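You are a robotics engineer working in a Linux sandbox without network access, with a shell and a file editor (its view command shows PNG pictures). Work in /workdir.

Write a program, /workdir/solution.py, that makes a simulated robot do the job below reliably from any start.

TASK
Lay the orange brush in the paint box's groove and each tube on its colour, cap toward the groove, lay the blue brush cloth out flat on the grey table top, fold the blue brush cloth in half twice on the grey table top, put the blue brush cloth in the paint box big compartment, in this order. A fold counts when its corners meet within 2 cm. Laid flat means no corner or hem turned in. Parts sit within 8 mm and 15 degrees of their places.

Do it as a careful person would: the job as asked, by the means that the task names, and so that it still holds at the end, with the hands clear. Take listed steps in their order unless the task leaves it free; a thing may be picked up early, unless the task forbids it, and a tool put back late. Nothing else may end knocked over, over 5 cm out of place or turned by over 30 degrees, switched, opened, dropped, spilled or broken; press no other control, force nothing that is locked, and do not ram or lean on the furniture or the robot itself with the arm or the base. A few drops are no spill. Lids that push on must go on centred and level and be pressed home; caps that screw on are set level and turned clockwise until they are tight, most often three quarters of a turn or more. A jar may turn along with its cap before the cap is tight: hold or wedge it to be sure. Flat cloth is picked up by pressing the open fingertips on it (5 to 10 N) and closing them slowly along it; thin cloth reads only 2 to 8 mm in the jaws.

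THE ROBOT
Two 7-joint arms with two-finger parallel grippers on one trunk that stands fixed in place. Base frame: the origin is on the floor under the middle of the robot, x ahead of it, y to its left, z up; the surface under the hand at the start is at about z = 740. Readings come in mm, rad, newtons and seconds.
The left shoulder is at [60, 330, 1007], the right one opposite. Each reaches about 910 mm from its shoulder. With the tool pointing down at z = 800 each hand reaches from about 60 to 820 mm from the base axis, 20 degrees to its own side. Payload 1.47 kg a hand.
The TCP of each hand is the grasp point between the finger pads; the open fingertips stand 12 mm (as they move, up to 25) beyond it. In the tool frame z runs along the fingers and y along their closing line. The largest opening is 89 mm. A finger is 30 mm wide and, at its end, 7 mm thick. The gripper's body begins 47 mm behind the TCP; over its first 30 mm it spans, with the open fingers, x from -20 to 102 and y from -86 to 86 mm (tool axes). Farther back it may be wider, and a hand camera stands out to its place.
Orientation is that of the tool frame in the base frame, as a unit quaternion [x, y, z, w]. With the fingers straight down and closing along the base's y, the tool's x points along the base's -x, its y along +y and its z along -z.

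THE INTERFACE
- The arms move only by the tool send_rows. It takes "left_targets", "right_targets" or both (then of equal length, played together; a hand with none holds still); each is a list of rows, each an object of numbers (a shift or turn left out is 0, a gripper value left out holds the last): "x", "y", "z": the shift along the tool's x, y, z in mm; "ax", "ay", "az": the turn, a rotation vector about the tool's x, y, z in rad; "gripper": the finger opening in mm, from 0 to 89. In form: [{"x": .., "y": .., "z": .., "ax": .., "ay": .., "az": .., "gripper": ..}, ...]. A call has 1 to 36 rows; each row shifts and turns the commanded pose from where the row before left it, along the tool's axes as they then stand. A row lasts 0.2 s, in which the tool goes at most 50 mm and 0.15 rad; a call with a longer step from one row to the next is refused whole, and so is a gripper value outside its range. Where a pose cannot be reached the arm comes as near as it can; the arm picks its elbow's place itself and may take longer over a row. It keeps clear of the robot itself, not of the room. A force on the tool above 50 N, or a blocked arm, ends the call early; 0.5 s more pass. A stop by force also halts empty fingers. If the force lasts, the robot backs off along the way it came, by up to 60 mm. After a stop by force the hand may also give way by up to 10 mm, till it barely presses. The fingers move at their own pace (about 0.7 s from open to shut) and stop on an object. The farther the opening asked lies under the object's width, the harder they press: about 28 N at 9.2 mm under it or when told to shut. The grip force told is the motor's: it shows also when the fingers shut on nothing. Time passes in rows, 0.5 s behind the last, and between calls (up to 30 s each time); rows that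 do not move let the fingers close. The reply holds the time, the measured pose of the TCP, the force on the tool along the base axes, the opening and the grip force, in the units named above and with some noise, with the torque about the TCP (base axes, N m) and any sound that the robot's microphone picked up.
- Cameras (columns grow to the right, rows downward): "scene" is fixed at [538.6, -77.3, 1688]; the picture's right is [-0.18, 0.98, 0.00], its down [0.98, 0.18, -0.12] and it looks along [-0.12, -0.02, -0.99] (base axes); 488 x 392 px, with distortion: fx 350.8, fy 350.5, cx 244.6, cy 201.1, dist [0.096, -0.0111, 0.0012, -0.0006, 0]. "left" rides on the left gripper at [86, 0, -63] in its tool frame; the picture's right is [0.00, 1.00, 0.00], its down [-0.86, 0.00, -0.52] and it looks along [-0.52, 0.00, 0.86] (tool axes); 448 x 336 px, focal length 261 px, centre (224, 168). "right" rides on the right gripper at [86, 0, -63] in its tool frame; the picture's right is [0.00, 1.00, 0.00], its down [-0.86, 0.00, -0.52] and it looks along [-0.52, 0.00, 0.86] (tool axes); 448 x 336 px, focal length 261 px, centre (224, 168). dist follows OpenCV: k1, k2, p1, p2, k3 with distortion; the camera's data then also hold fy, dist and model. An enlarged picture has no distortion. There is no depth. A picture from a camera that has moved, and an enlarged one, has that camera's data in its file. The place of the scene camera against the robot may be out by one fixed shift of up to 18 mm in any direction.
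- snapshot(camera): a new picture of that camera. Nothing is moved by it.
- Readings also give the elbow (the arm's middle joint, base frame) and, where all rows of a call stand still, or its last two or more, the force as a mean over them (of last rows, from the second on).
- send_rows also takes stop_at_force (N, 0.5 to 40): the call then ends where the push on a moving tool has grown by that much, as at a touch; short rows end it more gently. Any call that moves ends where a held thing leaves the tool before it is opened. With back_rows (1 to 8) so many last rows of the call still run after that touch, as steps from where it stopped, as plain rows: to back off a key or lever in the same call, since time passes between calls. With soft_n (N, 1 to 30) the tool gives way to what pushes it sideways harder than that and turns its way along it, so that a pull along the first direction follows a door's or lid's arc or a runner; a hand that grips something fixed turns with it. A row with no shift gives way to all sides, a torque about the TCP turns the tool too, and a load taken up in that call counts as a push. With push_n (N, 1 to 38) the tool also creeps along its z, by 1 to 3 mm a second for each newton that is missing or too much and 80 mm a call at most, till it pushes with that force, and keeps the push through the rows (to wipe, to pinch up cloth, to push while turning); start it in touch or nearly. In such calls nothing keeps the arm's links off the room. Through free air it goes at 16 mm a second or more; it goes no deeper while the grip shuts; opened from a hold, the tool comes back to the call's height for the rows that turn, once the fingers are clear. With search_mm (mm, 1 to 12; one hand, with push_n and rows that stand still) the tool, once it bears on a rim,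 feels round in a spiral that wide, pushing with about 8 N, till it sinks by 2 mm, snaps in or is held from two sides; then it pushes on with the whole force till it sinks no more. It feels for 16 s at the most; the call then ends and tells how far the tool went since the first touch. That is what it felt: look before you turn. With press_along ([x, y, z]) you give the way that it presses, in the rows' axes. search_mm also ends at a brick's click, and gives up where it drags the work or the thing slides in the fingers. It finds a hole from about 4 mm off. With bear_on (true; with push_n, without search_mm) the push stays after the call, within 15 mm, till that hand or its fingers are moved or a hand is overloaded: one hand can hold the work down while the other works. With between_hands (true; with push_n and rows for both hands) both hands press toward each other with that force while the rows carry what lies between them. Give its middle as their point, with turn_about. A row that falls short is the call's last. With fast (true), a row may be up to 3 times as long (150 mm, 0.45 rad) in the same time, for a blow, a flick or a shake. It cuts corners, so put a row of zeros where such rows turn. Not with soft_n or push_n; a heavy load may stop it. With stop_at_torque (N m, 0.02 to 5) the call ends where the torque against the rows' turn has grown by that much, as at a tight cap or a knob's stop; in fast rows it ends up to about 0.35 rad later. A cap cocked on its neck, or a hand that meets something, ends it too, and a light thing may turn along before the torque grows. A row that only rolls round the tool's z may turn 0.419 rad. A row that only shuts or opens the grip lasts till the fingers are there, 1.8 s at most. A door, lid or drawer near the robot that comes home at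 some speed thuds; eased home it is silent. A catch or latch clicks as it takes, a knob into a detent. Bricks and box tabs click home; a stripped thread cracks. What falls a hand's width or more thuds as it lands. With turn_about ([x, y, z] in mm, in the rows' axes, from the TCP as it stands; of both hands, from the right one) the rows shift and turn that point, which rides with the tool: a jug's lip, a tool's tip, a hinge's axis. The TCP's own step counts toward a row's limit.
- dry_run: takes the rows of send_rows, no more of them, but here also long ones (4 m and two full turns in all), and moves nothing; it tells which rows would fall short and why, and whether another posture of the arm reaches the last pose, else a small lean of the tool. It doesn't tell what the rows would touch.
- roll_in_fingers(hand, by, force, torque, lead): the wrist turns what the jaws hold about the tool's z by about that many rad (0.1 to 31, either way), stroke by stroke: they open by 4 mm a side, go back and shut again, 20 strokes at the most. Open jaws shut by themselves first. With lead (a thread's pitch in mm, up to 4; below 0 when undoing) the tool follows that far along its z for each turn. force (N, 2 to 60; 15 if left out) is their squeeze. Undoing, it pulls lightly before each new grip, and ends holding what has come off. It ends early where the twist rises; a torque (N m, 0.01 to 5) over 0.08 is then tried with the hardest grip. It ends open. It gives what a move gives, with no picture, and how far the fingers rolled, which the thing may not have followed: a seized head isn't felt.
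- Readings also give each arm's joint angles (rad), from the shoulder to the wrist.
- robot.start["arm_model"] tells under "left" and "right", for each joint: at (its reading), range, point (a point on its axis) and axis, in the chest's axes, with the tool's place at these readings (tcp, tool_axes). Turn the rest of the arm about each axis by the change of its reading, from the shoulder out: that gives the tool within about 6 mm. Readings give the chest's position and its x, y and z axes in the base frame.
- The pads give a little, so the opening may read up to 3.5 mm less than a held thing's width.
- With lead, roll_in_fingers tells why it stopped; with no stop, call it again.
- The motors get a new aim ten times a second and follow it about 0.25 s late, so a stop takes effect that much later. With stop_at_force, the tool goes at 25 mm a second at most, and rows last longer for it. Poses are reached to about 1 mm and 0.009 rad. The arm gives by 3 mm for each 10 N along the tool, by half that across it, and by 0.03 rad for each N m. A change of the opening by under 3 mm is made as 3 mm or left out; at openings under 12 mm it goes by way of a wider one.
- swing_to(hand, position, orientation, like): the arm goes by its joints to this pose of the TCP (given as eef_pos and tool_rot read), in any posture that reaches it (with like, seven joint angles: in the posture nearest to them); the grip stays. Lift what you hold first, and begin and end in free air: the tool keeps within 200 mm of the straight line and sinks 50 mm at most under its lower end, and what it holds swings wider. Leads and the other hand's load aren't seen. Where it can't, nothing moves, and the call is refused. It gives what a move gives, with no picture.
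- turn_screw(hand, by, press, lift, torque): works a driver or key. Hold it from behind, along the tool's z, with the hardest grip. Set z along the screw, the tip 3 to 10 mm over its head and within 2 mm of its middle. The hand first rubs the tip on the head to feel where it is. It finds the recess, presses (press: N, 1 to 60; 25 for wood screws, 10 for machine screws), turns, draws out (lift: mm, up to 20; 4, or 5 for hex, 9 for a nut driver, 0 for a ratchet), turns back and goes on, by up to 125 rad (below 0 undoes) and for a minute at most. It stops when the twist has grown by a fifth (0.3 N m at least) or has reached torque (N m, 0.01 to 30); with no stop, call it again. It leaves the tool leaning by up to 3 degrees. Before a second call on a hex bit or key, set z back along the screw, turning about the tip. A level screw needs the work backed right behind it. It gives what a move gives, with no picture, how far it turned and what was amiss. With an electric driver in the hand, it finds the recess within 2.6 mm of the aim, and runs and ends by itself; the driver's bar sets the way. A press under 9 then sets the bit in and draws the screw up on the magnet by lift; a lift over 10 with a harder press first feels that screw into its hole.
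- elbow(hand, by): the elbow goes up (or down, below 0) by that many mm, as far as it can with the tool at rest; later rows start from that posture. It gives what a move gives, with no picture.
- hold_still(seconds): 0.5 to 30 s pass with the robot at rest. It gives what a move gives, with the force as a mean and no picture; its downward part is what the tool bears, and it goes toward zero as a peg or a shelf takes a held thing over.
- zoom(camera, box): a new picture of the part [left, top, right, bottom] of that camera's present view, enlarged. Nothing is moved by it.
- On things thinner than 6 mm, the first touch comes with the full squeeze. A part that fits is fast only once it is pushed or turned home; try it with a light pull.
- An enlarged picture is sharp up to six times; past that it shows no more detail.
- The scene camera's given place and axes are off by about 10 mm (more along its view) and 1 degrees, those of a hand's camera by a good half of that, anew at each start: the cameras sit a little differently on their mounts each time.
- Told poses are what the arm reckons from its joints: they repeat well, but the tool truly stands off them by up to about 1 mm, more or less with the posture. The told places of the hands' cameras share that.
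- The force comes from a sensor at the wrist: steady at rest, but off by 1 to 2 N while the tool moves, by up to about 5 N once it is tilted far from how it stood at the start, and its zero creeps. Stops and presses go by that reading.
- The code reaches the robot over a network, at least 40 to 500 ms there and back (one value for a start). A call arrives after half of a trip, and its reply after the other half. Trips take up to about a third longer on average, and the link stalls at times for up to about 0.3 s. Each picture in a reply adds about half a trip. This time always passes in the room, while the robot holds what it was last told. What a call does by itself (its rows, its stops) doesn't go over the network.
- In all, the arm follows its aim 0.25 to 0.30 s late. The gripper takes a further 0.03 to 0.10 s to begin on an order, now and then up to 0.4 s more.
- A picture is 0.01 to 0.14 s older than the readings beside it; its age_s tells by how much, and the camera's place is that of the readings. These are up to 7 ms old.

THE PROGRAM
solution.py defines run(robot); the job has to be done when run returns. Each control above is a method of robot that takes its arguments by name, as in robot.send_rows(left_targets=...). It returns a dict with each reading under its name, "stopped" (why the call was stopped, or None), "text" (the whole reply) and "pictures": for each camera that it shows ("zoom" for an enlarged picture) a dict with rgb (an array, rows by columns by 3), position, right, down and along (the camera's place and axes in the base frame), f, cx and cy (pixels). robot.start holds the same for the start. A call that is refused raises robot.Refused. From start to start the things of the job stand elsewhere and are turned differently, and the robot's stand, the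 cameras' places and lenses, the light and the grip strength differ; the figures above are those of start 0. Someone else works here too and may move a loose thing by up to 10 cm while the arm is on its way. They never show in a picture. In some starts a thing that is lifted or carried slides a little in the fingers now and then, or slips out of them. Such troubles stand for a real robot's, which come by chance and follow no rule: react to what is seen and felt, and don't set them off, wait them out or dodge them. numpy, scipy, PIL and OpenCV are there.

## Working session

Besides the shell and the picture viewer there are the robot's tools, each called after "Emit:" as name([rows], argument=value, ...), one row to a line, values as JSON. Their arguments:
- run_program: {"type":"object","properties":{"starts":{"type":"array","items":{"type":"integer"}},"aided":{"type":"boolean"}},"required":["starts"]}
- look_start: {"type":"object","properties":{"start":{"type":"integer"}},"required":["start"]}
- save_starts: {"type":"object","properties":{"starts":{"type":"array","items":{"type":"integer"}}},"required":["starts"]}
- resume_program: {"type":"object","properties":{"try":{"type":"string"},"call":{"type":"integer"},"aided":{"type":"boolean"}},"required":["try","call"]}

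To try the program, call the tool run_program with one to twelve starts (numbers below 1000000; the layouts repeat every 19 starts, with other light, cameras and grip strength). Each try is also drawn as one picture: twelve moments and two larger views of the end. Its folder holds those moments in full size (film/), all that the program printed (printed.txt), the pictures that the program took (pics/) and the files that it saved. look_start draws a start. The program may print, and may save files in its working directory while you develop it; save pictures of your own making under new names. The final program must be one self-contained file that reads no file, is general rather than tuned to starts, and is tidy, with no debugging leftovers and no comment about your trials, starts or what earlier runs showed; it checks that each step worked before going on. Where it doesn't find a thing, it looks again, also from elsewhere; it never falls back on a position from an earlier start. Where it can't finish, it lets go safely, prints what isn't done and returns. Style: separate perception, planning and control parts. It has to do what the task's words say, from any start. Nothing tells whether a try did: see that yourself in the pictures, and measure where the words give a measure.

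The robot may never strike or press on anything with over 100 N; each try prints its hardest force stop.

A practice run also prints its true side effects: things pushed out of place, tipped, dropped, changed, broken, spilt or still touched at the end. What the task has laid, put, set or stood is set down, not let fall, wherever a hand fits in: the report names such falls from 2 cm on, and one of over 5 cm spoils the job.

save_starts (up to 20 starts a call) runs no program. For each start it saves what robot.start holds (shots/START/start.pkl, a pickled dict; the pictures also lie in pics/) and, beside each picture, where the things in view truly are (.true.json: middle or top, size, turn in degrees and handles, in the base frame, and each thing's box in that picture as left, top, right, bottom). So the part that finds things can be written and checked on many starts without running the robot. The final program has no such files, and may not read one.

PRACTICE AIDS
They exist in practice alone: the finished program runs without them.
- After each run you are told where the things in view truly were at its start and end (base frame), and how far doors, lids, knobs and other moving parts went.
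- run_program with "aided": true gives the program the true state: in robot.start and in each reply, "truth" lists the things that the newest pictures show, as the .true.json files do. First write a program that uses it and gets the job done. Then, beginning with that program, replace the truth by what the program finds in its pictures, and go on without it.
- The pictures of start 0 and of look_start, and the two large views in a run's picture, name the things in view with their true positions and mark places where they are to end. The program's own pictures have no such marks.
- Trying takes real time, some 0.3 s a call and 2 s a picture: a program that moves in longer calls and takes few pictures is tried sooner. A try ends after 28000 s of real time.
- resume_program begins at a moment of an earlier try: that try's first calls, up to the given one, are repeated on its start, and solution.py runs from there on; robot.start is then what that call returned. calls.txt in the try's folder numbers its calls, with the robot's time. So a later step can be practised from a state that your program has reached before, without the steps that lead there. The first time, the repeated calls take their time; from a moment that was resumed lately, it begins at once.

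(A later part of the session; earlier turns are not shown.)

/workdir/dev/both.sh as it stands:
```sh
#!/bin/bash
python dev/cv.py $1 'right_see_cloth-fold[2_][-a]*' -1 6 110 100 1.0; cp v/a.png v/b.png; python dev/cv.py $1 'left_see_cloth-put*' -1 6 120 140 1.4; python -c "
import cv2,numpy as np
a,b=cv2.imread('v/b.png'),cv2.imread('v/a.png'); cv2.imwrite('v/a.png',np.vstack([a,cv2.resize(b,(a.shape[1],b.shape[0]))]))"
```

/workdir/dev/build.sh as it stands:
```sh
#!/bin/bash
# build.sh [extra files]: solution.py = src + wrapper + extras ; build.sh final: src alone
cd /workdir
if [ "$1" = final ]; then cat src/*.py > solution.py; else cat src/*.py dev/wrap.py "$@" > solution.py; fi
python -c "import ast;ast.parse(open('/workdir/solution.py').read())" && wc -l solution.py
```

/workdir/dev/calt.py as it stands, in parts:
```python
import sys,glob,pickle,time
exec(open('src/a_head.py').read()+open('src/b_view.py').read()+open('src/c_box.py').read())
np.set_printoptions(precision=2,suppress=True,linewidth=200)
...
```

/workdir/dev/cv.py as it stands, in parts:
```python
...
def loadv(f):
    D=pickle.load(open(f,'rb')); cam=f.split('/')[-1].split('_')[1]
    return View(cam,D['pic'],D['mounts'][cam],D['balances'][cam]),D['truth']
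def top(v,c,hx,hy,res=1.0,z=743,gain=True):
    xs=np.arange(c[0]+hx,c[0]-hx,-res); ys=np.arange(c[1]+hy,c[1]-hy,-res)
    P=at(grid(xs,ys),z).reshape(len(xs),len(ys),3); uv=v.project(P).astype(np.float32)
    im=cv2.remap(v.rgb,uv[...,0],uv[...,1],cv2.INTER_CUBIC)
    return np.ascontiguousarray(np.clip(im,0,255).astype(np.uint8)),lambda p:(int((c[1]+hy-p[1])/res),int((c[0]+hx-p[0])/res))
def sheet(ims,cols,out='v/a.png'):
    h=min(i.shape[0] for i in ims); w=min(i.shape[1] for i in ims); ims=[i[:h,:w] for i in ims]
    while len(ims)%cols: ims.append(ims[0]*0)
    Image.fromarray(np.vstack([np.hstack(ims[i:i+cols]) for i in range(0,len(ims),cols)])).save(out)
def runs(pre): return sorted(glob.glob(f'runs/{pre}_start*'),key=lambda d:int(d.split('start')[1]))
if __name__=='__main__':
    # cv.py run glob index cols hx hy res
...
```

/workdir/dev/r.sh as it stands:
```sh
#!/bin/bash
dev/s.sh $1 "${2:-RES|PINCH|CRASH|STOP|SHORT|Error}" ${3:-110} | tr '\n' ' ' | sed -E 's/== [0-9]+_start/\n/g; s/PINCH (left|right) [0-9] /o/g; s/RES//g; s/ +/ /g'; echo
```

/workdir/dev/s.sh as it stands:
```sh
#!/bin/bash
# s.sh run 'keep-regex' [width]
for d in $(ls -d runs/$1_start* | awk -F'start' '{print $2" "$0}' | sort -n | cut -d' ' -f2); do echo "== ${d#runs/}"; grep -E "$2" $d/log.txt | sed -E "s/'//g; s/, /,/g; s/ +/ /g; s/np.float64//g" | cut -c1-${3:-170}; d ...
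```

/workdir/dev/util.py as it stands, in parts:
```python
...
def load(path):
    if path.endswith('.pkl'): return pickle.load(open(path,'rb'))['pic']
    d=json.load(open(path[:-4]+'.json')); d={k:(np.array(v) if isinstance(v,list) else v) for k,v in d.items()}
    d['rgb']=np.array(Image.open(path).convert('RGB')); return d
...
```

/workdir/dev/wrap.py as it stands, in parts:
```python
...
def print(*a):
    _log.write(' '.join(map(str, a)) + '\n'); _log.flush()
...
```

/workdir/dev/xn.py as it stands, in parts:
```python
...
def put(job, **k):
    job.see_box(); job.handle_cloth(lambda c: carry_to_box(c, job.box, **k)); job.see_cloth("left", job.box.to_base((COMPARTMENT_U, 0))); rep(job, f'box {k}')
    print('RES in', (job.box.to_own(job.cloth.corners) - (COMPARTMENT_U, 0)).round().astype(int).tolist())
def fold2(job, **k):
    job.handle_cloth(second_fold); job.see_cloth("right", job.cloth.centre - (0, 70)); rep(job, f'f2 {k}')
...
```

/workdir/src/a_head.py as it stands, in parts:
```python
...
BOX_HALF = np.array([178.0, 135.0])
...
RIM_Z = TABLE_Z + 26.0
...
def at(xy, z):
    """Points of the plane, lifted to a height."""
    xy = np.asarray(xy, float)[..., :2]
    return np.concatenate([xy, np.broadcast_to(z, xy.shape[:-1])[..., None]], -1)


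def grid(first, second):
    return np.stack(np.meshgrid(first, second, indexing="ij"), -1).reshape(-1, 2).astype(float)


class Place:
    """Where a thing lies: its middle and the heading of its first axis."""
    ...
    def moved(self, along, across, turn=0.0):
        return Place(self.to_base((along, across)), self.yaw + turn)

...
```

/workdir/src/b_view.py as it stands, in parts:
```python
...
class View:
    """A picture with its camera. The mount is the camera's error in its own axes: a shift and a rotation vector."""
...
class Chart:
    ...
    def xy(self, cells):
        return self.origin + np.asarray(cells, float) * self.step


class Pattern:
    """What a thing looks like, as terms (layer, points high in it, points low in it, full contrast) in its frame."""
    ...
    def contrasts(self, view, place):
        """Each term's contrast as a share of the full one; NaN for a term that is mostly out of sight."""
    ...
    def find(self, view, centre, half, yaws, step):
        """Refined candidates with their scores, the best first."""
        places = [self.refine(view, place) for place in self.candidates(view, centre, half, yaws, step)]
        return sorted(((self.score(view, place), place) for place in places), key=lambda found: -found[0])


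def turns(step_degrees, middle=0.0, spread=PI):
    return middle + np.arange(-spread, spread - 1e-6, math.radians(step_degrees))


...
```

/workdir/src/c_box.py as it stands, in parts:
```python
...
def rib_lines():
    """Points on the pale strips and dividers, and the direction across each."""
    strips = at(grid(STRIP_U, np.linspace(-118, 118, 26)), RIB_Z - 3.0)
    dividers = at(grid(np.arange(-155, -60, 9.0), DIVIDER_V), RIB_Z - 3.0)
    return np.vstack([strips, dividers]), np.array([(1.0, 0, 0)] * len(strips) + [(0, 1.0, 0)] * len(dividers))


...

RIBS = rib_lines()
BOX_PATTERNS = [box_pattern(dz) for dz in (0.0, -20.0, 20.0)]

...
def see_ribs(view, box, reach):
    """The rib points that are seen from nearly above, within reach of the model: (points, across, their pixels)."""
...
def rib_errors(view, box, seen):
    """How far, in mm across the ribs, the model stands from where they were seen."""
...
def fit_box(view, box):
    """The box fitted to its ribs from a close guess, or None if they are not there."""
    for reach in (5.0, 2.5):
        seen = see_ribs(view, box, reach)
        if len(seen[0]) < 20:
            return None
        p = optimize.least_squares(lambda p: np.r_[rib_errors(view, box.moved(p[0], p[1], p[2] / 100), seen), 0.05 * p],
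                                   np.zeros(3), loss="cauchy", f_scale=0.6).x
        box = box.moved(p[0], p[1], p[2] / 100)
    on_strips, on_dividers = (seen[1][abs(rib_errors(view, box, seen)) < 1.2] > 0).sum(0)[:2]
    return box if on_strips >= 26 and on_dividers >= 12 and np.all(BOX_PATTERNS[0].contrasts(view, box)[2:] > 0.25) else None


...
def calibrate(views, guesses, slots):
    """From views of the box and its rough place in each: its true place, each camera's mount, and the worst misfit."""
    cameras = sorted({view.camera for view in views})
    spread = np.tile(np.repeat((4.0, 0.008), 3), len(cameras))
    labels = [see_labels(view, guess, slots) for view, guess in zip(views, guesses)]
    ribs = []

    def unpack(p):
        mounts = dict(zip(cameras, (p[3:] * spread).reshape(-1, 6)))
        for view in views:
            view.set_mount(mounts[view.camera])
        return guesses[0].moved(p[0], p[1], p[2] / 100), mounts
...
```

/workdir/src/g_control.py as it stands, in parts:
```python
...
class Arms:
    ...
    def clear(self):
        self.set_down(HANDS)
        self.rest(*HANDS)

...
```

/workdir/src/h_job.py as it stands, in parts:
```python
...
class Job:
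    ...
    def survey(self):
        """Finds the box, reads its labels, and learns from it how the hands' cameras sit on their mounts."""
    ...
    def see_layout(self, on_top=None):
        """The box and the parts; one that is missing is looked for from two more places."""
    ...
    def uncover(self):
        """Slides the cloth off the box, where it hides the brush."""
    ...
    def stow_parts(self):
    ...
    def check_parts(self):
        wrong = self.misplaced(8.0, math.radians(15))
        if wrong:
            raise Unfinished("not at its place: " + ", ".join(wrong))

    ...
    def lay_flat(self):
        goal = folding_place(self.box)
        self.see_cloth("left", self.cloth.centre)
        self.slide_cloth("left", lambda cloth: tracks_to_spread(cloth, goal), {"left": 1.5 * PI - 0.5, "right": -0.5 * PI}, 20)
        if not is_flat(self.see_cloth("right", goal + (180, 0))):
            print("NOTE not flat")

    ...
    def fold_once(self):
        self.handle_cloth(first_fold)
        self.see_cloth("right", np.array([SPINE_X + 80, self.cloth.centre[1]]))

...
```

```bash
cd /workdir && grep -nE 'PIC|LAYOUT' runs/039_start6/log.txt | cut -c1-60 | sed -n 22,44p; cat > /tmp/a.py <<'EOF'
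exec(open('dev/cv.py').read().split("if __name__")[0])
fs=sorted(glob.glob('runs/039_start6/p*see_box*.pkl'))
ims=[]
for f in fs[3:9]:
    v,T=loadv(f); im,px=top(v,(438,181),200,170,0.8,z=752); cv2.putText(im,f.split('/')[-1][:4],(3,12),0,0.45,(255,0,255)); ims.append(im)
    b=Place((437.4,181.3),0)
    for reach in (5,2.5):
        seen=see_ribs(v,b,reach); print(f[16:20],reach,len(seen[0]),(seen[1][abs(rib_errors(v,b,seen))<1.2]>0).sum(0)[:2],end=' ')
    r=fit_box(v,b); print(r and r.xy, BOX_PATTERNS[0].contrasts(v,b).round(2))
sheet(ims,3)
EOF
python /tmp/a.py
```

```text
86:LAYOUT [437.3 181.2] -0.1 red:[548,115],90 e[0,0] blue:[4
88:[76] PIC left stow_part-stow_parts-experiment
98:[85] PIC left see_box-see_layout-stow_parts
100:[87] PIC left see_box-see_layout-stow_parts
102:[89] PIC left see_box-see_layout-stow_parts
103:LAYOUT [464.6 181.3] 0.0 red:[548,115],90 e[0,0] blue:[3
111:[97] PIC left see_box-see_layout-stow_parts
113:[99] PIC left see_box-see_layout-stow_parts
115:[101] PIC left see_box-see_layout-stow_parts
117:[103] PIC scene search_box-see_box-see_layout
119:[105] PIC left see_box-see_layout-stow_parts
121:[107] PIC left see_box-see_layout-stow_parts
122:LAYOUT [437.8 181.6] -0.0 red:[548,115],90 e[0,0] blue:[
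124:[109] PIC left stow_part-stow_parts-experiment
134:[118] PIC left see_box-see_layout-stow_parts
136:[120] PIC left see_box-see_layout-stow_parts
138:[122] PIC left see_box-see_layout-stow_parts
139:LAYOUT [465.  181.3] -0.0 red:[548,115],90 e[0,0] blue:[
147:[130] PIC left see_box-see_layout-stow_parts
149:[132] PIC left see_box-see_layout-stow_parts
151:[134] PIC left see_box-see_layout-stow_parts
153:[136] PIC scene search_box-see_box-see_layout
155:[138] PIC left see_box-see_layout-stow_parts
p074 5 102 [52 47] p074 2.5 101 [52 49] [437.27346828 181.15454898] [2.05 1.23 1.17 1.55]
p085 5 98 [43 47] p085 2.5 93 [43 47] [437.21522184 181.11410484] [1.69 1.1  1.13 1.65]
p087 5 94 [43 36] p087 2.5 90 [43 38] None [1.78 1.01 1.05  nan]
p089 5 96 [43 46] p089 2.5 95 [45 47] [437.31181203 181.43046132] [1.9  1.2  1.02 1.4 ]
p097 5 97 [43 43] p097 2.5 93 [43 44] [436.82259249 181.15790235] [1.67 1.01 0.86 1.71]
p099 5 96 [40 41] p099 2.5 93 [39 42] None [1.74 1.03 0.99  nan]
```

View /workdir/v/a.png

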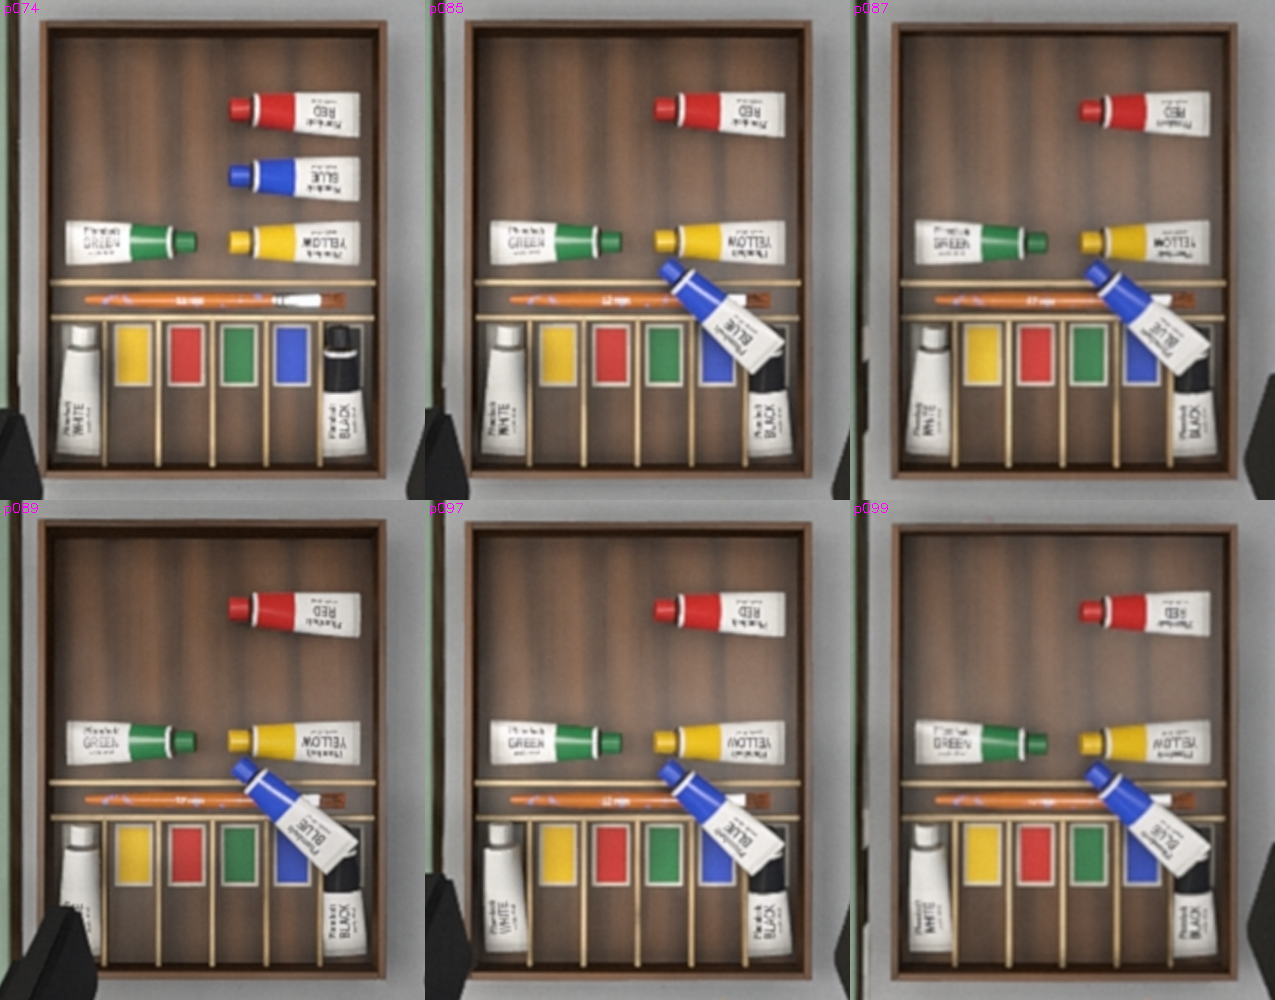

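```bash
cd /workdir && cat > /tmp/a.py <<'EOF'
exec(open('dev/cv.py').read().split("if __name__")[0])
import re
def wall_pattern():
    def near(outs): return at(grid(-BOX_HALF[0] - np.array(outs), np.arange(-125, 126, 10)), RIM_Z)
    def side(sign, outs): return at(grid(np.arange(-170, 41, 10), sign * (BOX_HALF[1] + np.array(outs))), RIM_Z)
    return Pattern(RIM_Z, [("pale", near((2.5, 4)), near((-2.5, -4)), 0.5)] + [("pale", side(s, (2.5, 4)), side(s, (-2.5, -4)), 0.5) for s in (1, -1)])
W=wall_pattern()
R=[];B=[]
for d in runs('039')+runs('036'):
    m=re.findall(r'CAL \[\s*([\d.]+)\s+([\d.]+)\s*\] (\S+)',open(d+'/log.txt').read())
    if not m: continue
    b0=Place([float(m[-1][0]),float(m[-1][1])],math.radians(float(m[-1][2])))
    for f in sorted(glob.glob(d+'/p*see_box*.pkl'))[:14]:
        v,T=loadv(f)
        if not f.split('/')[-1].split('_')[1]=='left': continue
        b=b0
        for reach in (5.0, 2.5):
            seen = see_ribs(v, b, reach)
            p = optimize.least_squares(lambda p: np.r_[rib_errors(v, b.moved(p[0], p[1], p[2] / 100), seen), 0.05 * p], np.zeros(3), loss="cauchy", f_scale=0.6).x
            b = b.moved(p[0], p[1], p[2] / 100)
        R.append(np.r_[W.contrasts(v,b),(seen[1][abs(rib_errors(v, b, seen)) < 1.2] > 0).sum(0)[:2]])
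        B.append([np.nanmin(W.contrasts(v,b.moved(*o))) for o in ((27,0),(-27,0),(0,9),(0,-9),(0,6),(0,-6),(6,0),(-6,0),(0,43.5),(0,-43.5))])
R=np.array(R);B=np.array(B); np.set_printoptions(precision=2,suppress=True)
print(len(R),np.nanmin(R,0),np.nanmedian(R,0),np.isnan(R).mean(0)); print(np.nanmax(B,0))
EOF
python /tmp/a.py
for d in runs/039_start* runs/036_start*; do grep LAYOUT $d/log.txt | tail -1 | python -c "
import sys,re,math
l=sys.stdin.read()
if l:
    m=re.match(r'LAYOUT \[\s*([\d.]+)\s+([\d.]+)\s*\] (\S+)',l); bx,by,ba=map(float,m.groups()); a=math.radians(ba)
    o=[]
    for k,c in enumerate(['black','blue','green','red','yellow','white','brush']):
        m=re.search(c+r':\[(-?\d+),(-?\d+)\],(-?\d+)(?: e\[(-?\d+),(-?\d+)\])?',l)
        if not m: o.append(c+'?'); continue
        x,y,t=map(float,m.groups()[:3]); u=(x-bx)*math.cos(a)+(y-by)*math.sin(a); v=-(x-bx)*math.sin(a)+(y-by)*math.cos(a)
        gu,gv=(-39,0) if c=='brush' else (-113,(k-2.5)*43.5)
        o.append(f'{u-gu:.0f},{v-gv:.0f},{t-ba:.0f}')
    print('$d'[5:],ba,*o,sep='\t')
"; done
```

```text
227 [ 0.72  0.4   0.17 41.   27.  ] [ 0.88  0.82  0.46 52.   55.  ] [0.   0.   0.02 0.   0.  ]
[-0.03 -0.14  0.84  0.68  0.82  0.88  0.83  0.16 -0.1   0.58]
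039_start0	0.3	1,2,2	-1,-0,-1	1,-1,-0	1,-2,-3	1,-4,-5	-1,-2,-3	-1,-1,-90
039_start11	0.2	0,3,4	-1,3,4	1,-0,-0	-0,1,2	1,-0,-1	1,1,-2	0,-1,-90
039_start14	-0.0	0,3,5	0,1,3	1,0,-1	0,-1,-2	-2,0,0	3,1,-1	-1,-2,-90
039_start16	0.2	0,3,4	0,2,4	0,1,1	-1,-3,-3	-1,-4,-5	-0,-2,-3	-1,-3,-91
039_start18	0.0	0,3,3	-2,2,3	0,-1,-1	0,1,1	-2,-1,-1	0,1,-1	-1,-3,-91
039_start3	-0.1	-2,3,4	0,2,4	0,-0,-1	2,0,0	2,1,0	-1,-2,-2	1,-2,-91
039_start4	0.1	1,4,5	-1,2,3	1,1,-1	-1,0,1	0,1,-0	1,1,1	-1,-0,-90
039_start5	0.4	1,4,5	0,2,3	0,-1,-0	-0,-1,-1	0,-4,-4	0,-2,-2	-0,-1,-90
039_start6	-0.7	1,12,5	-3,9,3	1,5,3	1,4,-2	-0,5,-1	3,7,1	1,6,-87
039_start7	0.2	-1,4,5	-2,-1,-0	0,1,-0	-2,-1,-0	-1,-2,-0	-1,-2,-2	0,-0,-91
036_start0	0.2	1,3,5	-1,2,3	-1,-1,-0	-0,-1,-2	1,-3,-4	1,-3,-2	0,-2,-90
036_start1	0.4	0,-1,2	1,-0,1	2,0,-1	-0,1,1	1,0,1	2,-2,-1	5,-2,-91
036_start10	-0.0	-2,1,0	0,-1,-1	0,2,2	1,-1,0	0,-1,-2	0,0,-1	0,-2,-90
036_start12	-0.2	0,3,4	-2,3,4	0,3,4	1,3,2	2,-1,-2	-1,-3,-3	0,-4,-90
036_start17	-0.2	1,4,6	0,3,3	-2,-0,-1	2,0,0	-0,1,0	-1,2,-1	1,-1,-91
036_start18	-0.2	1,3,4	-0,3,5	-0,3,4	1,2,2	0,-0,0	-2,0,0	-1,-1,-90
036_start2	-0.0	1,3,4	-2,2,3	0,-0,-1	1,-2,-4	-1,-3,-4	0,-2,-3	-3,-1,-91
036_start3	0.1	-2,3,3	0,2,3	-1,-1,-1	0,-3,-4	2,-4,-5	-0,-4,-6	-1,-2,-91
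036_start4	0.2	4,3,4	-2,1,2	2,1,-0	-3,1,1	-3,0,1	1,1,-1	0,-2,-90
036_start5	0.3	1,3,4	0,3,4	-0,0,-0	-2,-0,-0	0,-1,-0	3,-1,-3	-0,-1,-89
036_start8	-0.3	1,3,5	-0,4,4	-1,0,-1	0,1,1	1,-2,-2	-0,-2,-4	1,-0,-90
036_start9	-0.3	2,5,5	-1,4,4	0,1,-1	1,-3,-5	-0,-3,-4	1,-3,-3	0,2,-92
```

```bash
cd /workdir && python - <<'EOF'
s=open('/tmp/a.py').read()
s=s.replace('''[("pale", near((2.5, 4)), near((-2.5, -4)), 0.5)] + [("pale", side(s, (2.5, 4)), side(s, (-2.5, -4)), 0.5) for s in (1, -1)]''','''[("warm", near((-2, -4)), near((2.5, 4)), 0.2)] + [("warm", side(s, (-2, -4)), side(s, (2.5, 4)), 0.2) for s in (1, -1)]''')
open('/tmp/a.py','w').write(s)
EOF
python /tmp/a.py
```

```text
227 [ 0.87  0.66  0.68 41.   27.  ] [ 1.07  0.97  0.83 52.   55.  ] [0.   0.   0.02 0.   0.  ]
[ 0.13  0.04  0.93 -0.33  0.95 -0.2   0.15  0.05  0.02  0.2 ]
```

```bash
cd /workdir && sed -i 's/np.arange(-170, 41, 10)/np.arange(-170, 171, 10)/' /tmp/a.py && python /tmp/a.py; cat > /tmp/c.py <<'EOF'
exec(open('dev/cv.py').read().split("if __name__")[0])
f=glob.glob('runs/039_start16/p002*')[0]; D=pickle.load(open(f,'rb')); v=View('scene',D['pic'])
for P in BOX_PATTERNS: print([(round(s,2),p.xy.round(),round(p.yaw,2)) for s,p in P.find(v,(560,0),450,turns(4),3.0)])
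EOF
python /tmp/c.py; grep CAL runs/039_start16/log.txt
```

```text
227 [ 0.87  0.81  0.74 41.   27.  ] [ 1.07  1.12  0.94 52.   55.  ] [0. 0. 0. 0. 0.]
[ 0.13  0.04 -0.2  -0.44  0.05 -0.27  0.15  0.05  0.01  0.03]
[(0.54, array([423., 179.]), -0.0), (0.33, array([265., 180.]), -3.15), (0.16, array([233., 180.]), -3.14), (0.16, array([345., 179.]), -3.15)]
[(0.47, array([418., 185.]), -0.01), (0.28, array([259., 187.]), -3.16), (0.15, array([225., 186.]), -3.14), (0.09, array([369., 217.]), 1.63)]
[(0.45, array([428., 178.]), 0.0), (0.3, array([271., 173.]), -3.14), (0.2, array([455., 174.]), 0.01), (0.19, array([241., 173.]), -3.14)]
CAL [436.2 230. ] 0.11 0.85
```

```bash
cd /workdir && python - <<'EOF'
s=open('src/c_box.py').read()
s=s.replace('''RIBS = rib_lines()
''','''def wall_pattern():
    """The outer edges of the near wall and the side walls: brown within, grey without."""
    def near(outs):
        return at(grid(-BOX_HALF[0] - np.array(outs), np.arange(-125, 126, 10)), RIM_Z)

    def side(sign, outs):
        return at(grid(np.arange(-170, 171, 10), sign * (BOX_HALF[1] + np.array(outs))), RIM_Z)

    within, without = (-2, -4), (2.5, 4)
    return Pattern(RIM_Z, [("warm", near(within), near(without), 0.2)]
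                   + [("warm", side(sign, within), side(sign, without), 0.2) for sign in (1, -1)])


RIBS = rib_lines()
WALLS = wall_pattern()
''')
s=s.replace('''    return box if on_strips >= 26 and on_dividers >= 12 and np.all(BOX_PATTERNS[0].contrasts(view, box)[2:] > 0.25) else None''','''    return box if on_strips >= 20 and on_dividers >= 10 and np.all(WALLS.contrasts(view, box) > 0.35) else None''')
s=s.replace("spread = np.tile(np.repeat((4.0, 0.008), 3), len(cameras))","spread = np.tile((4.0, 4.0, 8.0, 0.008, 0.008, 0.008), len(cameras))")
open('src/c_box.py','w').write(s)
EOF
cat > dev/x10.py <<'EOF'
def experiment(robot):
    job = Job(robot); job.survey(); job.uncover(); job.stow_parts(); job.lay_flat(); job.fold_once()
    fold2(job); put(job, up=45, swing=40, twist=0.12); job.see_layout(); job.check_parts(); job.arms.clear()
EOF
dev/build.sh dev/xn.py dev/x10.py
```

```text
1615 solution.py
```

Emit:
run_program(starts=[6,13,15,0,3,14], aided=true)

```text
start 6: the program ran to its end; ended at 386 s after 188 calls; force stops 0; side effects: none; picture: runs/040_start6/film.png
truly, at the start (base frame, mm): white small tube middle [548.0, 246.0, 754.0], turned -90.0 degrees; yellow small tube middle [444.0, 114.0, 754.0], turned 90.0 degrees; red small tube middle [548.0, 115.0, 754.0], turned 90.0 degrees; green small tube middle [444.0, 246.0, 754.0], turned -90.0 degrees; blue small tube middle [496.0, 114.0, 754.0], turned 90.0 degrees; black small tube middle [496.0, 246.0, 754.0], turned -90.0 degrees; blue brush cloth middle [738.0, 120.0, 745.0], its own corners [[575.0, 291.0, 748.0], [542.0, 3.0, 741.0], [900.0, -44.0, 741.0], [925.0, 257.0, 741.0]], 100% lying open; grey table top top [573.0, -270.0, 740.0], turned 90.0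 degrees; paint box big compartment top [512.0, 180.0, 746.0], turned -90.0 degrees; canvas key middle [441.0, 419.0, 759.0], turned -180.0 degrees; canvas key middle [389.0, 419.0, 759.0], turned -180.0 degrees; canvas key middle [493.0, 419.0, 759.0], turned -180.0 degrees; canvas key middle [337.0, 419.0, 759.0], turned -180.0 degrees; key rest middle [415.0, 455.0, 748.0], turned -90.0 degrees; canvas key middle [441.0, 499.0, 759.0], turned -180.0 degrees; canvas key middle [389.0, 499.0, 759.0], turned -180.0 degrees
truly, at the end (base frame, mm): white small tube middle [327.0, 290.0, 754.0], turned -4.0 degrees; yellow small tube middle [322.0, 246.0, 754.0], turned -1.0 degrees; red small tube middle [321.0, 204.0, 754.0], turned -1.0 degrees; green small tube middle [326.0, 163.0, 754.0], turned 1.0 degrees; blue small tube middle [323.0, 120.0, 754.0], turned 3.0 degrees; black small tube middle [325.0, 79.0, 754.0], turned 4.0 degrees; orange brush middle [398.0, 180.0, 752.0], turned -91.0 degrees; blue brush cloth middle [516.0, 179.0, 751.0], its own corners [[595.0, 108.0, 752.0], [598.0, 98.0, 747.0], [597.0, 99.0, 749.0], [591.0, 101.0, 750.0]], 27% lying open; grey table top top [573.0, -270.0, 740.0], turned 90.0 degrees; paint box big compartment top [512.0, 181.0, 746.0], turned -90.0 degrees; canvas key middle [337.0, 499.0, 759.0], turned -180.0 degrees; canvas key middle [389.0, 499.0, 759.0], turned -180.0 degrees; canvas key middle [441.0, 499.0, 759.0], turned -180.0 degrees; folded t-shirt middle [385.0, -693.0, 771.0], turned -89.0 degrees; canvas key middle [337.0, 419.0, 759.0], turned -180.0 degrees; canvas key middle [389.0, 419.0, 759.0], turned -180.0 degrees

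start 13: the program ran to its end; ended at 403 s after 194 calls; force stops 0; side effects: none; picture: runs/040_start13/film.png
truly, at the start (base frame, mm): white small tube middle [548.0, 246.0, 754.0], turned -90.0 degrees; yellow small tube middle [444.0, 114.0, 754.0], turned 90.0 degrees; red small tube middle [548.0, 114.0, 754.0], turned 90.0 degrees; green small tube middle [444.0, 246.0, 754.0], turned -90.0 degrees; blue small tube middle [496.0, 114.0, 754.0], turned 90.0 degrees; black small tube middle [496.0, 246.0, 754.0], turned -90.0 degrees; blue brush cloth middle [715.0, 198.0, 747.0], its own corners [[534.0, 343.0, 739.0], [535.0, 58.0, 749.0], [889.0, 47.0, 741.0], [892.0, 349.0, 741.0]], 100% lying open; grey table top top [573.0, -270.0, 740.0], turned 90.0 degrees; paint box big compartment top [512.0, 180.0, 746.0], turned -90.0 degrees; paint box middle [438.0, 180.0, 753.0], turned -90.0 degrees; canvas key middle [389.0, 419.0, 759.0], turned -180.0 degrees; canvas key middle [337.0, 419.0, 759.0], turned -180.0 degrees; canvas key middle [441.0, 419.0, 759.0], turned -180.0 degrees; canvas key middle [493.0, 419.0, 759.0], turned -180.0 degrees; key rest middle [415.0, 455.0, 748.0], turned -90.0 degrees; canvas key middle [389.0, 499.0, 759.0], turned 180.0 degrees
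truly, at the end (base frame, mm): white small tube middle [327.0, 287.0, 754.0], turned -3.0 degrees; yellow small tube middle [325.0, 244.0, 754.0], turned -1.0 degrees; red small tube middle [325.0, 203.0, 754.0], turned 0.0 degrees; green small tube middle [325.0, 159.0, 754.0], turned 0.0 degrees; blue small tube middle [323.0, 116.0, 754.0], turned 1.0 degrees; black small tube middle [325.0, 77.0, 754.0], turned 5.0 degrees; orange brush middle [397.0, 180.0, 752.0], turned -90.0 degrees; blue brush cloth middle [515.0, 173.0, 751.0], its own corners [[589.0, 91.0, 752.0], [590.0, 92.0, 747.0], [589.0, 91.0, 748.0], [584.0, 85.0, 750.0]], 26% lying open; grey table top top [573.0, -270.0, 740.0], turned 90.0 degrees; paint box big compartment top [512.0, 180.0, 746.0], turned -90.0 degrees; canvas key middle [337.0, 499.0, 759.0], turned 180.0 degrees; canvas key middle [389.0, 499.0, 759.0], turned 180.0 degrees; folded t-shirt middle [385.0, -693.0, 771.0], turned -89.0 degrees; canvas key middle [441.0, 499.0, 759.0], turned 180.0 degrees; canvas key middle [337.0, 419.0, 759.0], turned -180.0 degrees; canvas key middle [389.0, 419.0, 759.0], turned -180.0 degrees

start 15: the program ran to its end; ended at 410 s after 191 calls; force stops 0; side effects: none; picture: runs/040_start15/film.png
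truly, at the start (base frame, mm): white small tube middle [548.0, 246.0, 754.0], turned -90.0 degrees; yellow small tube middle [444.0, 114.0, 754.0], turned 90.0 degrees; red small tube middle [548.0, 114.0, 754.0], turned 90.0 degrees; green small tube middle [444.0, 246.0, 754.0], turned -90.0 degrees; blue small tube middle [496.0, 114.0, 754.0], turned 90.0 degrees; black small tube middle [496.0, 246.0, 754.0], turned -90.0 degrees; orange brush middle [589.0, 180.0, 752.0], turned -90.0 degrees; blue brush cloth middle [751.0, 107.0, 744.0], its own corners [[572.0, 260.0, 750.0], [567.0, -32.0, 741.0], [931.0, -40.0, 741.0], [923.0, 263.0, 741.0]], 100% lying open; grey table top top [572.0, -270.0, 740.0], turned 90.0 degrees; paint box big compartment top [512.0, 180.0, 746.0], turned -90.0 degrees; paint box middle [438.0, 180.0, 753.0], turned -90.0 degrees; canvas key middle [441.0, 419.0, 759.0], turned -180.0 degrees; canvas key middle [493.0, 419.0, 759.0], turned -180.0 degrees; canvas key middle [389.0, 419.0, 759.0], turned -180.0 degrees; key rest middle [415.0, 455.0, 748.0], turned -90.0 degrees; canvas key middle [441.0, 499.0, 759.0], turned 180.0 degrees
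truly, at the end (base frame, mm): white small tube middle [326.0, 288.0, 754.0], turned -3.0 degrees; yellow small tube middle [327.0, 246.0, 754.0], turned 0.0 degrees; red small tube middle [324.0, 202.0, 754.0], turned 0.0 degrees; green small tube middle [325.0, 159.0, 754.0], turned 0.0 degrees; blue small tube middle [326.0, 120.0, 754.0], turned 4.0 degrees; black small tube middle [325.0, 76.0, 754.0], turned 4.0 degrees; orange brush middle [398.0, 180.0, 752.0], turned -90.0 degrees; blue brush cloth middle [512.0, 175.0, 751.0], its own corners [[582.0, 97.0, 752.0], [591.0, 97.0, 747.0], [588.0, 96.0, 748.0], [587.0, 89.0, 750.0]], 27% lying open; grey table top top [572.0, -270.0, 740.0], turned 90.0 degrees; paint box big compartment top [512.0, 180.0, 746.0], turned -90.0 degrees; canvas key middle [337.0, 499.0, 759.0], turned 180.0 degrees; canvas key middle [389.0, 499.0, 759.0], turned 180.0 degrees; folded t-shirt middle [385.0, -693.0, 771.0], turned -89.0 degrees; canvas key middle [441.0, 499.0, 759.0], turned 180.0 degrees; canvas key middle [337.0, 419.0, 759.0], turned -180.0 degrees; canvas key middle [389.0, 419.0, 759.0], turned -180.0 degrees

start 0: the program ran to its end; ended at 429 s after 200 calls; force stops 0; side effects: none; picture: runs/040_start0/film.png
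truly, at the start (base frame, mm): white small tube middle [548.0, 146.0, 754.0], turned -90.0 degrees; yellow small tube middle [444.0, 14.0, 754.0], turned 90.0 degrees; red small tube middle [548.0, 15.0, 754.0], turned 90.0 degrees; green small tube middle [444.0, 146.0, 754.0], turned -90.0 degrees; blue small tube middle [496.0, 14.0, 754.0], turned 90.0 degrees; black small tube middle [496.0, 146.0, 754.0], turned -90.0 degrees; blue brush cloth middle [714.0, 22.0, 747.0], its own corners [[559.0, 201.0, 751.0], [513.0, -79.0, 741.0], [867.0, -151.0, 741.0], [907.0, 149.0, 741.0]], 100% lying open; grey table top top [573.0, -370.0, 740.0], turned 90.0 degrees; paint box big compartment top [512.0, 80.0, 746.0], turned -90.0 degrees; canvas key middle [441.0, 319.0, 759.0], turned -180.0 degrees; canvas key middle [389.0, 319.0, 759.0], turned -180.0 degrees; paint box middle [438.0, 80.0, 753.0], turned -90.0 degrees; canvas key middle [493.0, 319.0, 759.0], turned -180.0 degrees; canvas key middle [337.0, 319.0, 759.0], turned -180.0 degrees; key rest middle [415.0, 355.0, 748.0], turned -90.0 degrees; canvas key middle [441.0, 399.0, 759.0], turned -180.0 degrees
truly, at the end (base frame, mm): white small tube middle [323.0, 185.0, 754.0], turned -5.0 degrees; yellow small tube middle [322.0, 145.0, 754.0], turned 0.0 degrees; red small tube middle [324.0, 102.0, 754.0], turned 1.0 degrees; green small tube middle [323.0, 61.0, 754.0], turned 5.0 degrees; blue small tube middle [336.0, 17.0, 757.0], turned 13.0 degrees; black small tube middle [325.0, -24.0, 754.0], turned 6.0 degrees; orange brush middle [397.0, 78.0, 752.0], turned -90.0 degrees; blue brush cloth middle [830.0, -23.0, 729.0], its own corners [[652.0, 129.0, 741.0], [665.0, -173.0, 741.0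], [929.0, -162.0, 650.0], [934.0, 137.0, 671.0]], 81% lying open; grey table top top [573.0, -370.0, 740.0], turned 90.0 degrees; paint box big compartment top [511.0, 80.0, 746.0], turned -90.0 degrees; paint box middle [437.0, 80.0, 753.0], turned -90.0 degrees; folded t-shirt middle [385.0, -793.0, 771.0], turned -89.0 degrees; folded t-shirt middle [394.0, -788.0, 750.0], turned -91.0 degrees; canvas key middle [389.0, 319.0, 759.0], turned -180.0 degrees; canvas key middle [337.0, 319.0, 759.0], turned -180.0 degrees; canvas key middle [441.0, 319.0, 759.0], turned -180.0 degrees

start 3: the program ran to its end; ended at 426 s after 190 calls; force stops 0; side effects: none; picture: runs/040_start3/film.png
truly, at the start (base frame, mm): white small tube middle [548.0, 296.0, 754.0], turned -90.0 degrees; yellow small tube middle [444.0, 164.0, 754.0], turned 90.0 degrees; red small tube middle [548.0, 164.0, 754.0], turned 90.0 degrees; green small tube middle [444.0, 296.0, 754.0], turned -90.0 degrees; blue small tube middle [496.0, 164.0, 754.0], turned 90.0 degrees; black small tube middle [496.0, 296.0, 754.0], turned -90.0 degrees; orange brush middle [589.0, 230.0, 752.0], turned -90.0 degrees; blue brush cloth middle [763.0, 214.0, 745.0], its own corners [[576.0, 348.0, 747.0], [597.0, 60.0, 741.0], [928.0, 82.0, 741.0], [923.0, 381.0, 741.0]], 99% lying open; grey table top top [573.0, -220.0, 740.0], turned 90.0 degrees; paint box big compartment top [512.0, 230.0, 746.0], turned -90.0 degrees; paint box middle [438.0, 230.0, 753.0], turned -90.0 degrees; canvas key middle [389.0, 469.0, 759.0], turned -180.0 degrees; canvas key middle [337.0, 469.0, 759.0], turned -180.0 degrees; canvas key middle [441.0, 469.0, 759.0], turned -180.0 degrees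; canvas key middle [493.0, 469.0, 759.0], turned -180.0 degrees; key rest middle [415.0, 505.0, 748.0], turned -90.0 degrees
truly, at the end (base frame, mm): white small tube middle [324.0, 336.0, 754.0], turned -5.0 degrees; yellow small tube middle [325.0, 295.0, 754.0], turned 0.0 degrees; red small tube middle [325.0, 252.0, 754.0], turned 0.0 degrees; green small tube middle [322.0, 209.0, 754.0], turned -1.0 degrees; blue small tube middle [325.0, 168.0, 754.0], turned 4.0 degrees; black small tube middle [323.0, 125.0, 754.0], turned 3.0 degrees; orange brush middle [398.0, 229.0, 752.0], turned -91.0 degrees; blue brush cloth middle [511.0, 226.0, 753.0], its own corners [[584.0, 153.0, 752.0], [585.0, 135.0, 747.0], [582.0, 140.0, 749.0], [582.0, 148.0, 750.0]], 26% lying open; grey table top top [573.0, -220.0, 740.0], turned 90.0 degrees; paint box big compartment top [512.0, 230.0, 746.0], turned -90.0 degrees; canvas key middle [337.0, 549.0, 759.0], turned 180.0 degrees; canvas key middle [389.0, 549.0, 759.0], turned 180.0 degrees; folded t-shirt middle [385.0, -643.0, 771.0], turned -89.0 degrees; canvas key middle [337.0, 469.0, 759.0], turned -180.0 degrees; canvas key middle [389.0, 469.0, 759.0], turned -180.0 degrees; canvas key middle [441.0, 549.0, 759.0], turned 180.0 degrees

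start 14: the program ran to its end; ended at 451 s after 190 calls; force stops 0; side effects: none; picture: runs/040_start14/film.png
truly, at the start (base frame, mm): white small tube middle [548.0, 246.0, 754.0], turned -90.0 degrees; yellow small tube middle [444.0, 114.0, 754.0], turned 90.0 degrees; red small tube middle [548.0, 115.0, 754.0], turned 90.0 degrees; green small tube middle [444.0, 246.0, 754.0], turned -90.0 degrees; blue small tube middle [496.0, 114.0, 754.0], turned 90.0 degrees; black small tube middle [496.0, 246.0, 754.0], turned -90.0 degrees; blue brush cloth middle [734.0, 163.0, 746.0], its own corners [[571.0, 338.0, 769.0], [539.0, 44.0, 770.0], [892.0, -7.0, 741.0], [924.0, 294.0, 741.0]], 100% lying open; grey table top top [573.0, -270.0, 740.0], turned 90.0 degrees; paint box big compartment top [512.0, 180.0, 746.0], turned -90.0 degrees; paint box middle [438.0, 180.0, 753.0], turned -90.0 degrees; canvas key middle [389.0, 419.0, 759.0], turned -180.0 degrees; canvas key middle [441.0, 419.0, 759.0], turned -180.0 degrees; canvas key middle [337.0, 419.0, 759.0], turned -180.0 degrees; canvas key middle [493.0, 419.0, 759.0], turned -180.0 degrees; key rest middle [415.0, 455.0, 748.0], turned -90.0 degrees; canvas key middle [389.0, 499.0, 759.0], turned -180.0 degrees
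truly, at the end (base frame, mm): white small tube middle [323.0, 287.0, 754.0], turned 0.0 degrees; yellow small tube middle [324.0, 245.0, 754.0], turned 0.0 degrees; red small tube middle [324.0, 206.0, 754.0], turned 2.0 degrees; green small tube middle [326.0, 163.0, 754.0], turned 5.0 degrees; blue small tube middle [325.0, 118.0, 754.0], turned 3.0 degrees; black small tube middle [326.0, 74.0, 754.0], turned 5.0 degrees; orange brush middle [399.0, 179.0, 752.0], turned -90.0 degrees; blue brush cloth middle [517.0, 185.0, 751.0], its own corners [[596.0, 115.0, 752.0], [605.0, 111.0, 747.0], [603.0, 111.0, 749.0], [594.0, 111.0, 750.0]], 26% lying open; grey table top top [573.0, -270.0, 740.0], turned 90.0 degrees; paint box big compartment top [512.0, 180.0, 746.0], turned -90.0 degrees; canvas key middle [337.0, 499.0, 759.0], turned -180.0 degrees; canvas key middle [389.0, 499.0, 759.0], turned -180.0 degrees; folded t-shirt middle [385.0, -693.0, 771.0], turned -89.0 degrees; canvas key middle [441.0, 499.0, 759.0], turned -180.0 degrees; canvas key middle [337.0, 419.0, 759.0], turned -180.0 degrees; canvas key middle [389.0, 419.0, 759.0], turned -180.0 degrees
```

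```bash
cd /workdir && grep -E 'CAL|CLOTH|TRUE|LAYOUT|NOTE|STOP|Unfin' runs/040_start0/log.txt | cut -c1-300 | head -40; dev/r.sh 040 'RES|CRASH|Error|Unfin|not flat|limit|blocked|left the tool'; dev/both.sh 040
```

```text
CAL [436.6  80.5] 0.25 0.72
CLOTH [[556, 211], [510, -80], [867, -150], [906, 152]] len [294.7 364.1 305.3 354.5] gaps [6.3 4.4 2.9 3.8] area 0.944 True
TRUE  [[559, 201, 751], [513, -79, 741], [867, -151, 741], [907, 149, 741]] 772.0 1.0 {}
NOTE not still there left
CLOTH [[557, 212], [507, -79], [867, -151], [905, 153]] len [295.4 367.4 306.3 353.2] gaps [6.8 7.  3.3 3.2] area 0.95 True
TRUE  [[559, 201, 751], [513, -79, 741], [867, -151, 741], [907, 149, 741]] 772.0 1.0 {}
CLOTH [[650, 131], [665, -173], [933, -165], [931, 125]] len [303.9 267.8 289.5 281.8] gaps [3.6 2.6 1.8 1.2] area 0.718 True
TRUE  [[652, 129, 741], [665, -173, 741], [929, -162, 650], [934, 137, 671]] 750.0 0.81 {}
LAYOUT [436.7  80.6] 0.3 red:[548,15],90 e[0,0] blue:[496,15],91 e[0,1] green:[443,147],-90 e[-1,1] yellow:[444,15],90 e[0,1] white:[548,148],-89 e[0,2] black:[495,147],-90 e[-1,1] brush:[589,83],-91 e[0,2]
   STOP stopped in row 6 (left hand): the force on the tool changed by as much as was asked; the commanded pose now lies on the row's line, as far a
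LAYOUT [436.8  80.6] 0.3 red:[548,15],90 e[0,0] blue:[496,15],91 e[0,1] green:[444,147],-90 e[0,1] yellow:[444,14],91 e[0,0] white:[548,148],-90 e[0,2] black:[495,147],-90 e[-1,1] brush:[589,83],-91 e[0,2]
LAYOUT [436.6  80.3] 0.3 red:[548,14],90 e[0,-1] blue:[496,14],91 e[0,0] green:[443,147],-90 e[-1,1] yellow:[444,14],90 e[0,0] white:[548,147],-89 e[0,1] black:[495,147],-90 e[-1,1] brush:[397,78],-89 e[0,0]
LAYOUT [436.8  80.4] 0.2 red:[548,15],90 e[0,0] blue:[496,15],91 e[0,1] green:[444,147],-90 e[0,1] yellow:[444,14],91 e[0,0] white:[322,186],-3 e[-1,1] black:[495,147],-90 e[-1,1] brush:[397,78],-89 e[0,0]
LAYOUT [437.   80.5] 0.3 red:[548,15],90 e[0,1] blue:[496,14],91 e[0,0] green:[444,147],-89 e[0,1] yellow:[444,14],91 e[0,0] white:[322,186],-3 e[-1,1] black:[326,-25],6 e[0,-1] brush:[398,78],-90 e[1,0]
   STOP stopped in row 7 (left hand): the held thing left the tool; the commanded pose is now the measured one
LAYOUT [436.5  80.2] 0.0 red:[548,15],90 e[0,1] blue:[417,6],86 e[-1,-2] green:[443,147],-90 e[-1,1] yellow:[446,15],89 e[1,0] white:[322,186],-3 e[-1,1] black:[326,-25],5 e[0,-1]
   STOP stopped in row 2 (left hand): the held thing left the tool; the commanded pose is now the measured one
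LAYOUT [436.6  80.2] 0.2 red:[548,15],90 e[0,1] blue:[426,10],86 e[2,0] green:[444,147],-90 e[0,1] yellow:[456,16],87 e[1,0] white:[322,186],-3 e[-1,1] black:[326,-25],6 e[0,-1] brush:[397,78],-90 e[0,0]
LAYOUT [436.4  80.1] 0.2 red:[548,15],90 e[0,1] blue:[427,10],87 e[0,0] green:[443,147],-90 e[-1,1] yellow:[457,17],89 e[0,1] white:[321,186],-3 e[-2,1] black:[326,-25],6 e[0,-1] brush:[397,78],-90 e[0,0]
LAYOUT [436.4  80.1] 0.2 red:[548,15],90 e[0,1] blue:[430,9],94 e[1,0] green:[443,147],-90 e[-1,1] yellow:[462,17],97 e[0,0] white:[322,186],-3 e[-1,1] black:[326,-25],6 e[0,-1] brush:[397,77],-90 e[0,-1]
LAYOUT [436.7  80. ] 0.2 red:[323,101],0 e[-1,0] blue:[430,8],95 e[1,-1] green:[444,146],-90 e[0,0] yellow:[463,16],97 e[1,-1] white:[322,186],-3 e[-1,1] black:[326,-25],5 e[0,-1] brush:[397,77],-89 e[0,-1]
LAYOUT [436.6  80.3] 0.2 red:[323,102],2 e[-1,1] blue:[430,9],94 e[1,0] green:[443,147],-90 e[-1,1] yellow:[465,14],97 e[-1,-1] white:[322,186],-3 e[-1,1] black:[326,-25],6 e[0,-1] brush:[397,78],-90 e[0,0]
LAYOUT [436.6  79.8] 0.2 red:[324,101],1 e[0,0] blue:[430,9],94 e[1,0] green:[443,146],-90 e[-1,0] yellow:[473,13],95 e[1,0] white:[322,186],-3 e[-1,1] black:[326,-25],6 e[0,-1] brush:[397,77],-90 e[0,-1]
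   STOP stopped in row 4 (left hand): the force on the tool changed by as much as was asked; the commanded pose now lies on the row's line, as far a
   STOP stopped in row 3 (left hand): the held thing left the tool; the commanded pose is now the measured one
LAYOUT [436.4  80.3] 0.3 red:[323,101],-0 e[-1,0] blue:[432,9],93 e[0,0] green:[443,147],-90 e[-1,1] yellow:[473,13],95 e[1,0] white:[321,186],-3 e[-2,1] black:[325,-25],6 e[-1,-1] brush:[397,77],-90 e[0,-1]
   STOP stopped in row 12 (left hand): the held thing left the tool; the commanded pose is now the measured one
LAYOUT [436.2  80.1] 0.3 red:[323,101],0 e[-1,0] blue:[336,16],13 e[0,-1] green:[443,147],-90 e[0,1] yellow:[472,13],96 e[0,0] white:[321,186],-3 e[-2,1] black:[325,-26],5 e[0,-2] brush:[397,77],-90 e[0,-1]
   STOP stopped in row 3 (left hand): the held thing left the tool; the commanded pose is now the measured one
LAYOUT [436.2  80.8] 0.3 red:[323,102],-0 e[-1,1] blue:[336,17],13 e[0,0] green:[443,147],-90 e[0,1] yellow:[470,13],95 e[0,1] white:[322,186],-3 e[-1,1] black:[325,-25],5 e[0,-1] brush:[397,79],-90 e[0,1]
LAYOUT [436.   80.2] 0.2 red:[323,102],1 e[-1,1] blue:[336,16],13 e[0,-1] green:[443,146],-90 e[0,0] yellow:[321,145],0 e[-1,0] white:[321,186],-3 e[-2,1] black:[325,-25],6 e[0,-1] brush:[396,78],-90 e[-1,0]
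LAYOUT [436.2  80.3] 0.2 red:[323,102],1 e[-1,0] blue:[336,16],13 e[0,-1] green:[323,61],4 e[0,0] yellow:[321,145],1 e[-1,0] white:[321,186],-3 e[-2,1] black:[325,-25],6 e[0,-1] brush:[396,78],-90 e[-1,0]
    raise Unfinished("not at its place: " + ", ".join(wrong))
<run_path>.Unfinished: not at its place: blue

0 STOP stopped in row 7 (left hand): the held thing left the tool; the commanded pose is now the measured one STOP stopped in row 2 (left hand): the held thing left the tool; the commanded pose is now the measured one STOP stopped in row 3 (left hand): the held thing left the tool; the commanded pose is now the measured one STOP stopped in row 12 (left hand): the held thing left the tool; the commanded pose is now the measured one STOP stopped in row 3 (left hand): the held thing left the tool; the commanded pose is now the measured one CRASH Traceback (most recent call last): raise Unfinished("not at its place: " + ",".join(wrong)) <run_path>.Unfinished: not at its place: blue 
3 f2 {} 1,1,1 -4,-8,3 -1,-2,6 max 10 len [152,183,160,183] top 771.0 0.27 box {up: 45,swing: 40,twist: 0.12} -3,5,2 -3,13,3 -1,18,5 max 19 len [153,178,156,177] top 778.0 0.26 in [[-73,82],[-102,-68],[74,-96],[102,57]] 
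6 f2 {} 2,1,1 -2,-2,3 4,5,6 max 10 len [153,184,155,181] top 771.0 0.27 box {up: 45,swing: 40,twist: 0.12} -1,1,2 -7,3,3 -3,10,5 max 12 len [150,180,154,181] top 775.0 0.27 in [[-79,75],[-92,-75],[87,-84],[102,69]] 
13 f2 {} 2,-2,2 -1,-9,2 5,-2,6 max 10 len [148,186,160,182] top 770.0 0.27 box {up: 45,swing: 40,twist: 0.12} -1,-1,1 -6,-7,3 -1,-1,5 max 10 len [142,183,162,180] top 775.0 0.26 in [[-69,73],[-102,-65],[78,-100],[111,59]] 
14 f2 {} 3,0,2 -3,-5,3 3,1,6 max 9 len [151,184,156,179] top 783.0 0.26 box {up: 45,swing: 40,twist: 0.12} -2,0,2 -11,0,3 -9,4,5 max 11 len [150,177,154,191] top 775.0 0.26 in [[-84,74],[-84,-76],[93,-71],[107,82]] 
15 f2 {} 1,-3,2 -1,-10,3 5,-4,7 max 10 len [151,186,159,185] top 765.0 0.27 box {up: 45,swing: 40,twist: 0.12} -3,-1,1 -4,-8,3 -9,0,5 max 10 len [149,177,162,187] top 773.0 0.27 in [[-78,78],[-97,-70],[78,-94],[108,64]] 
```

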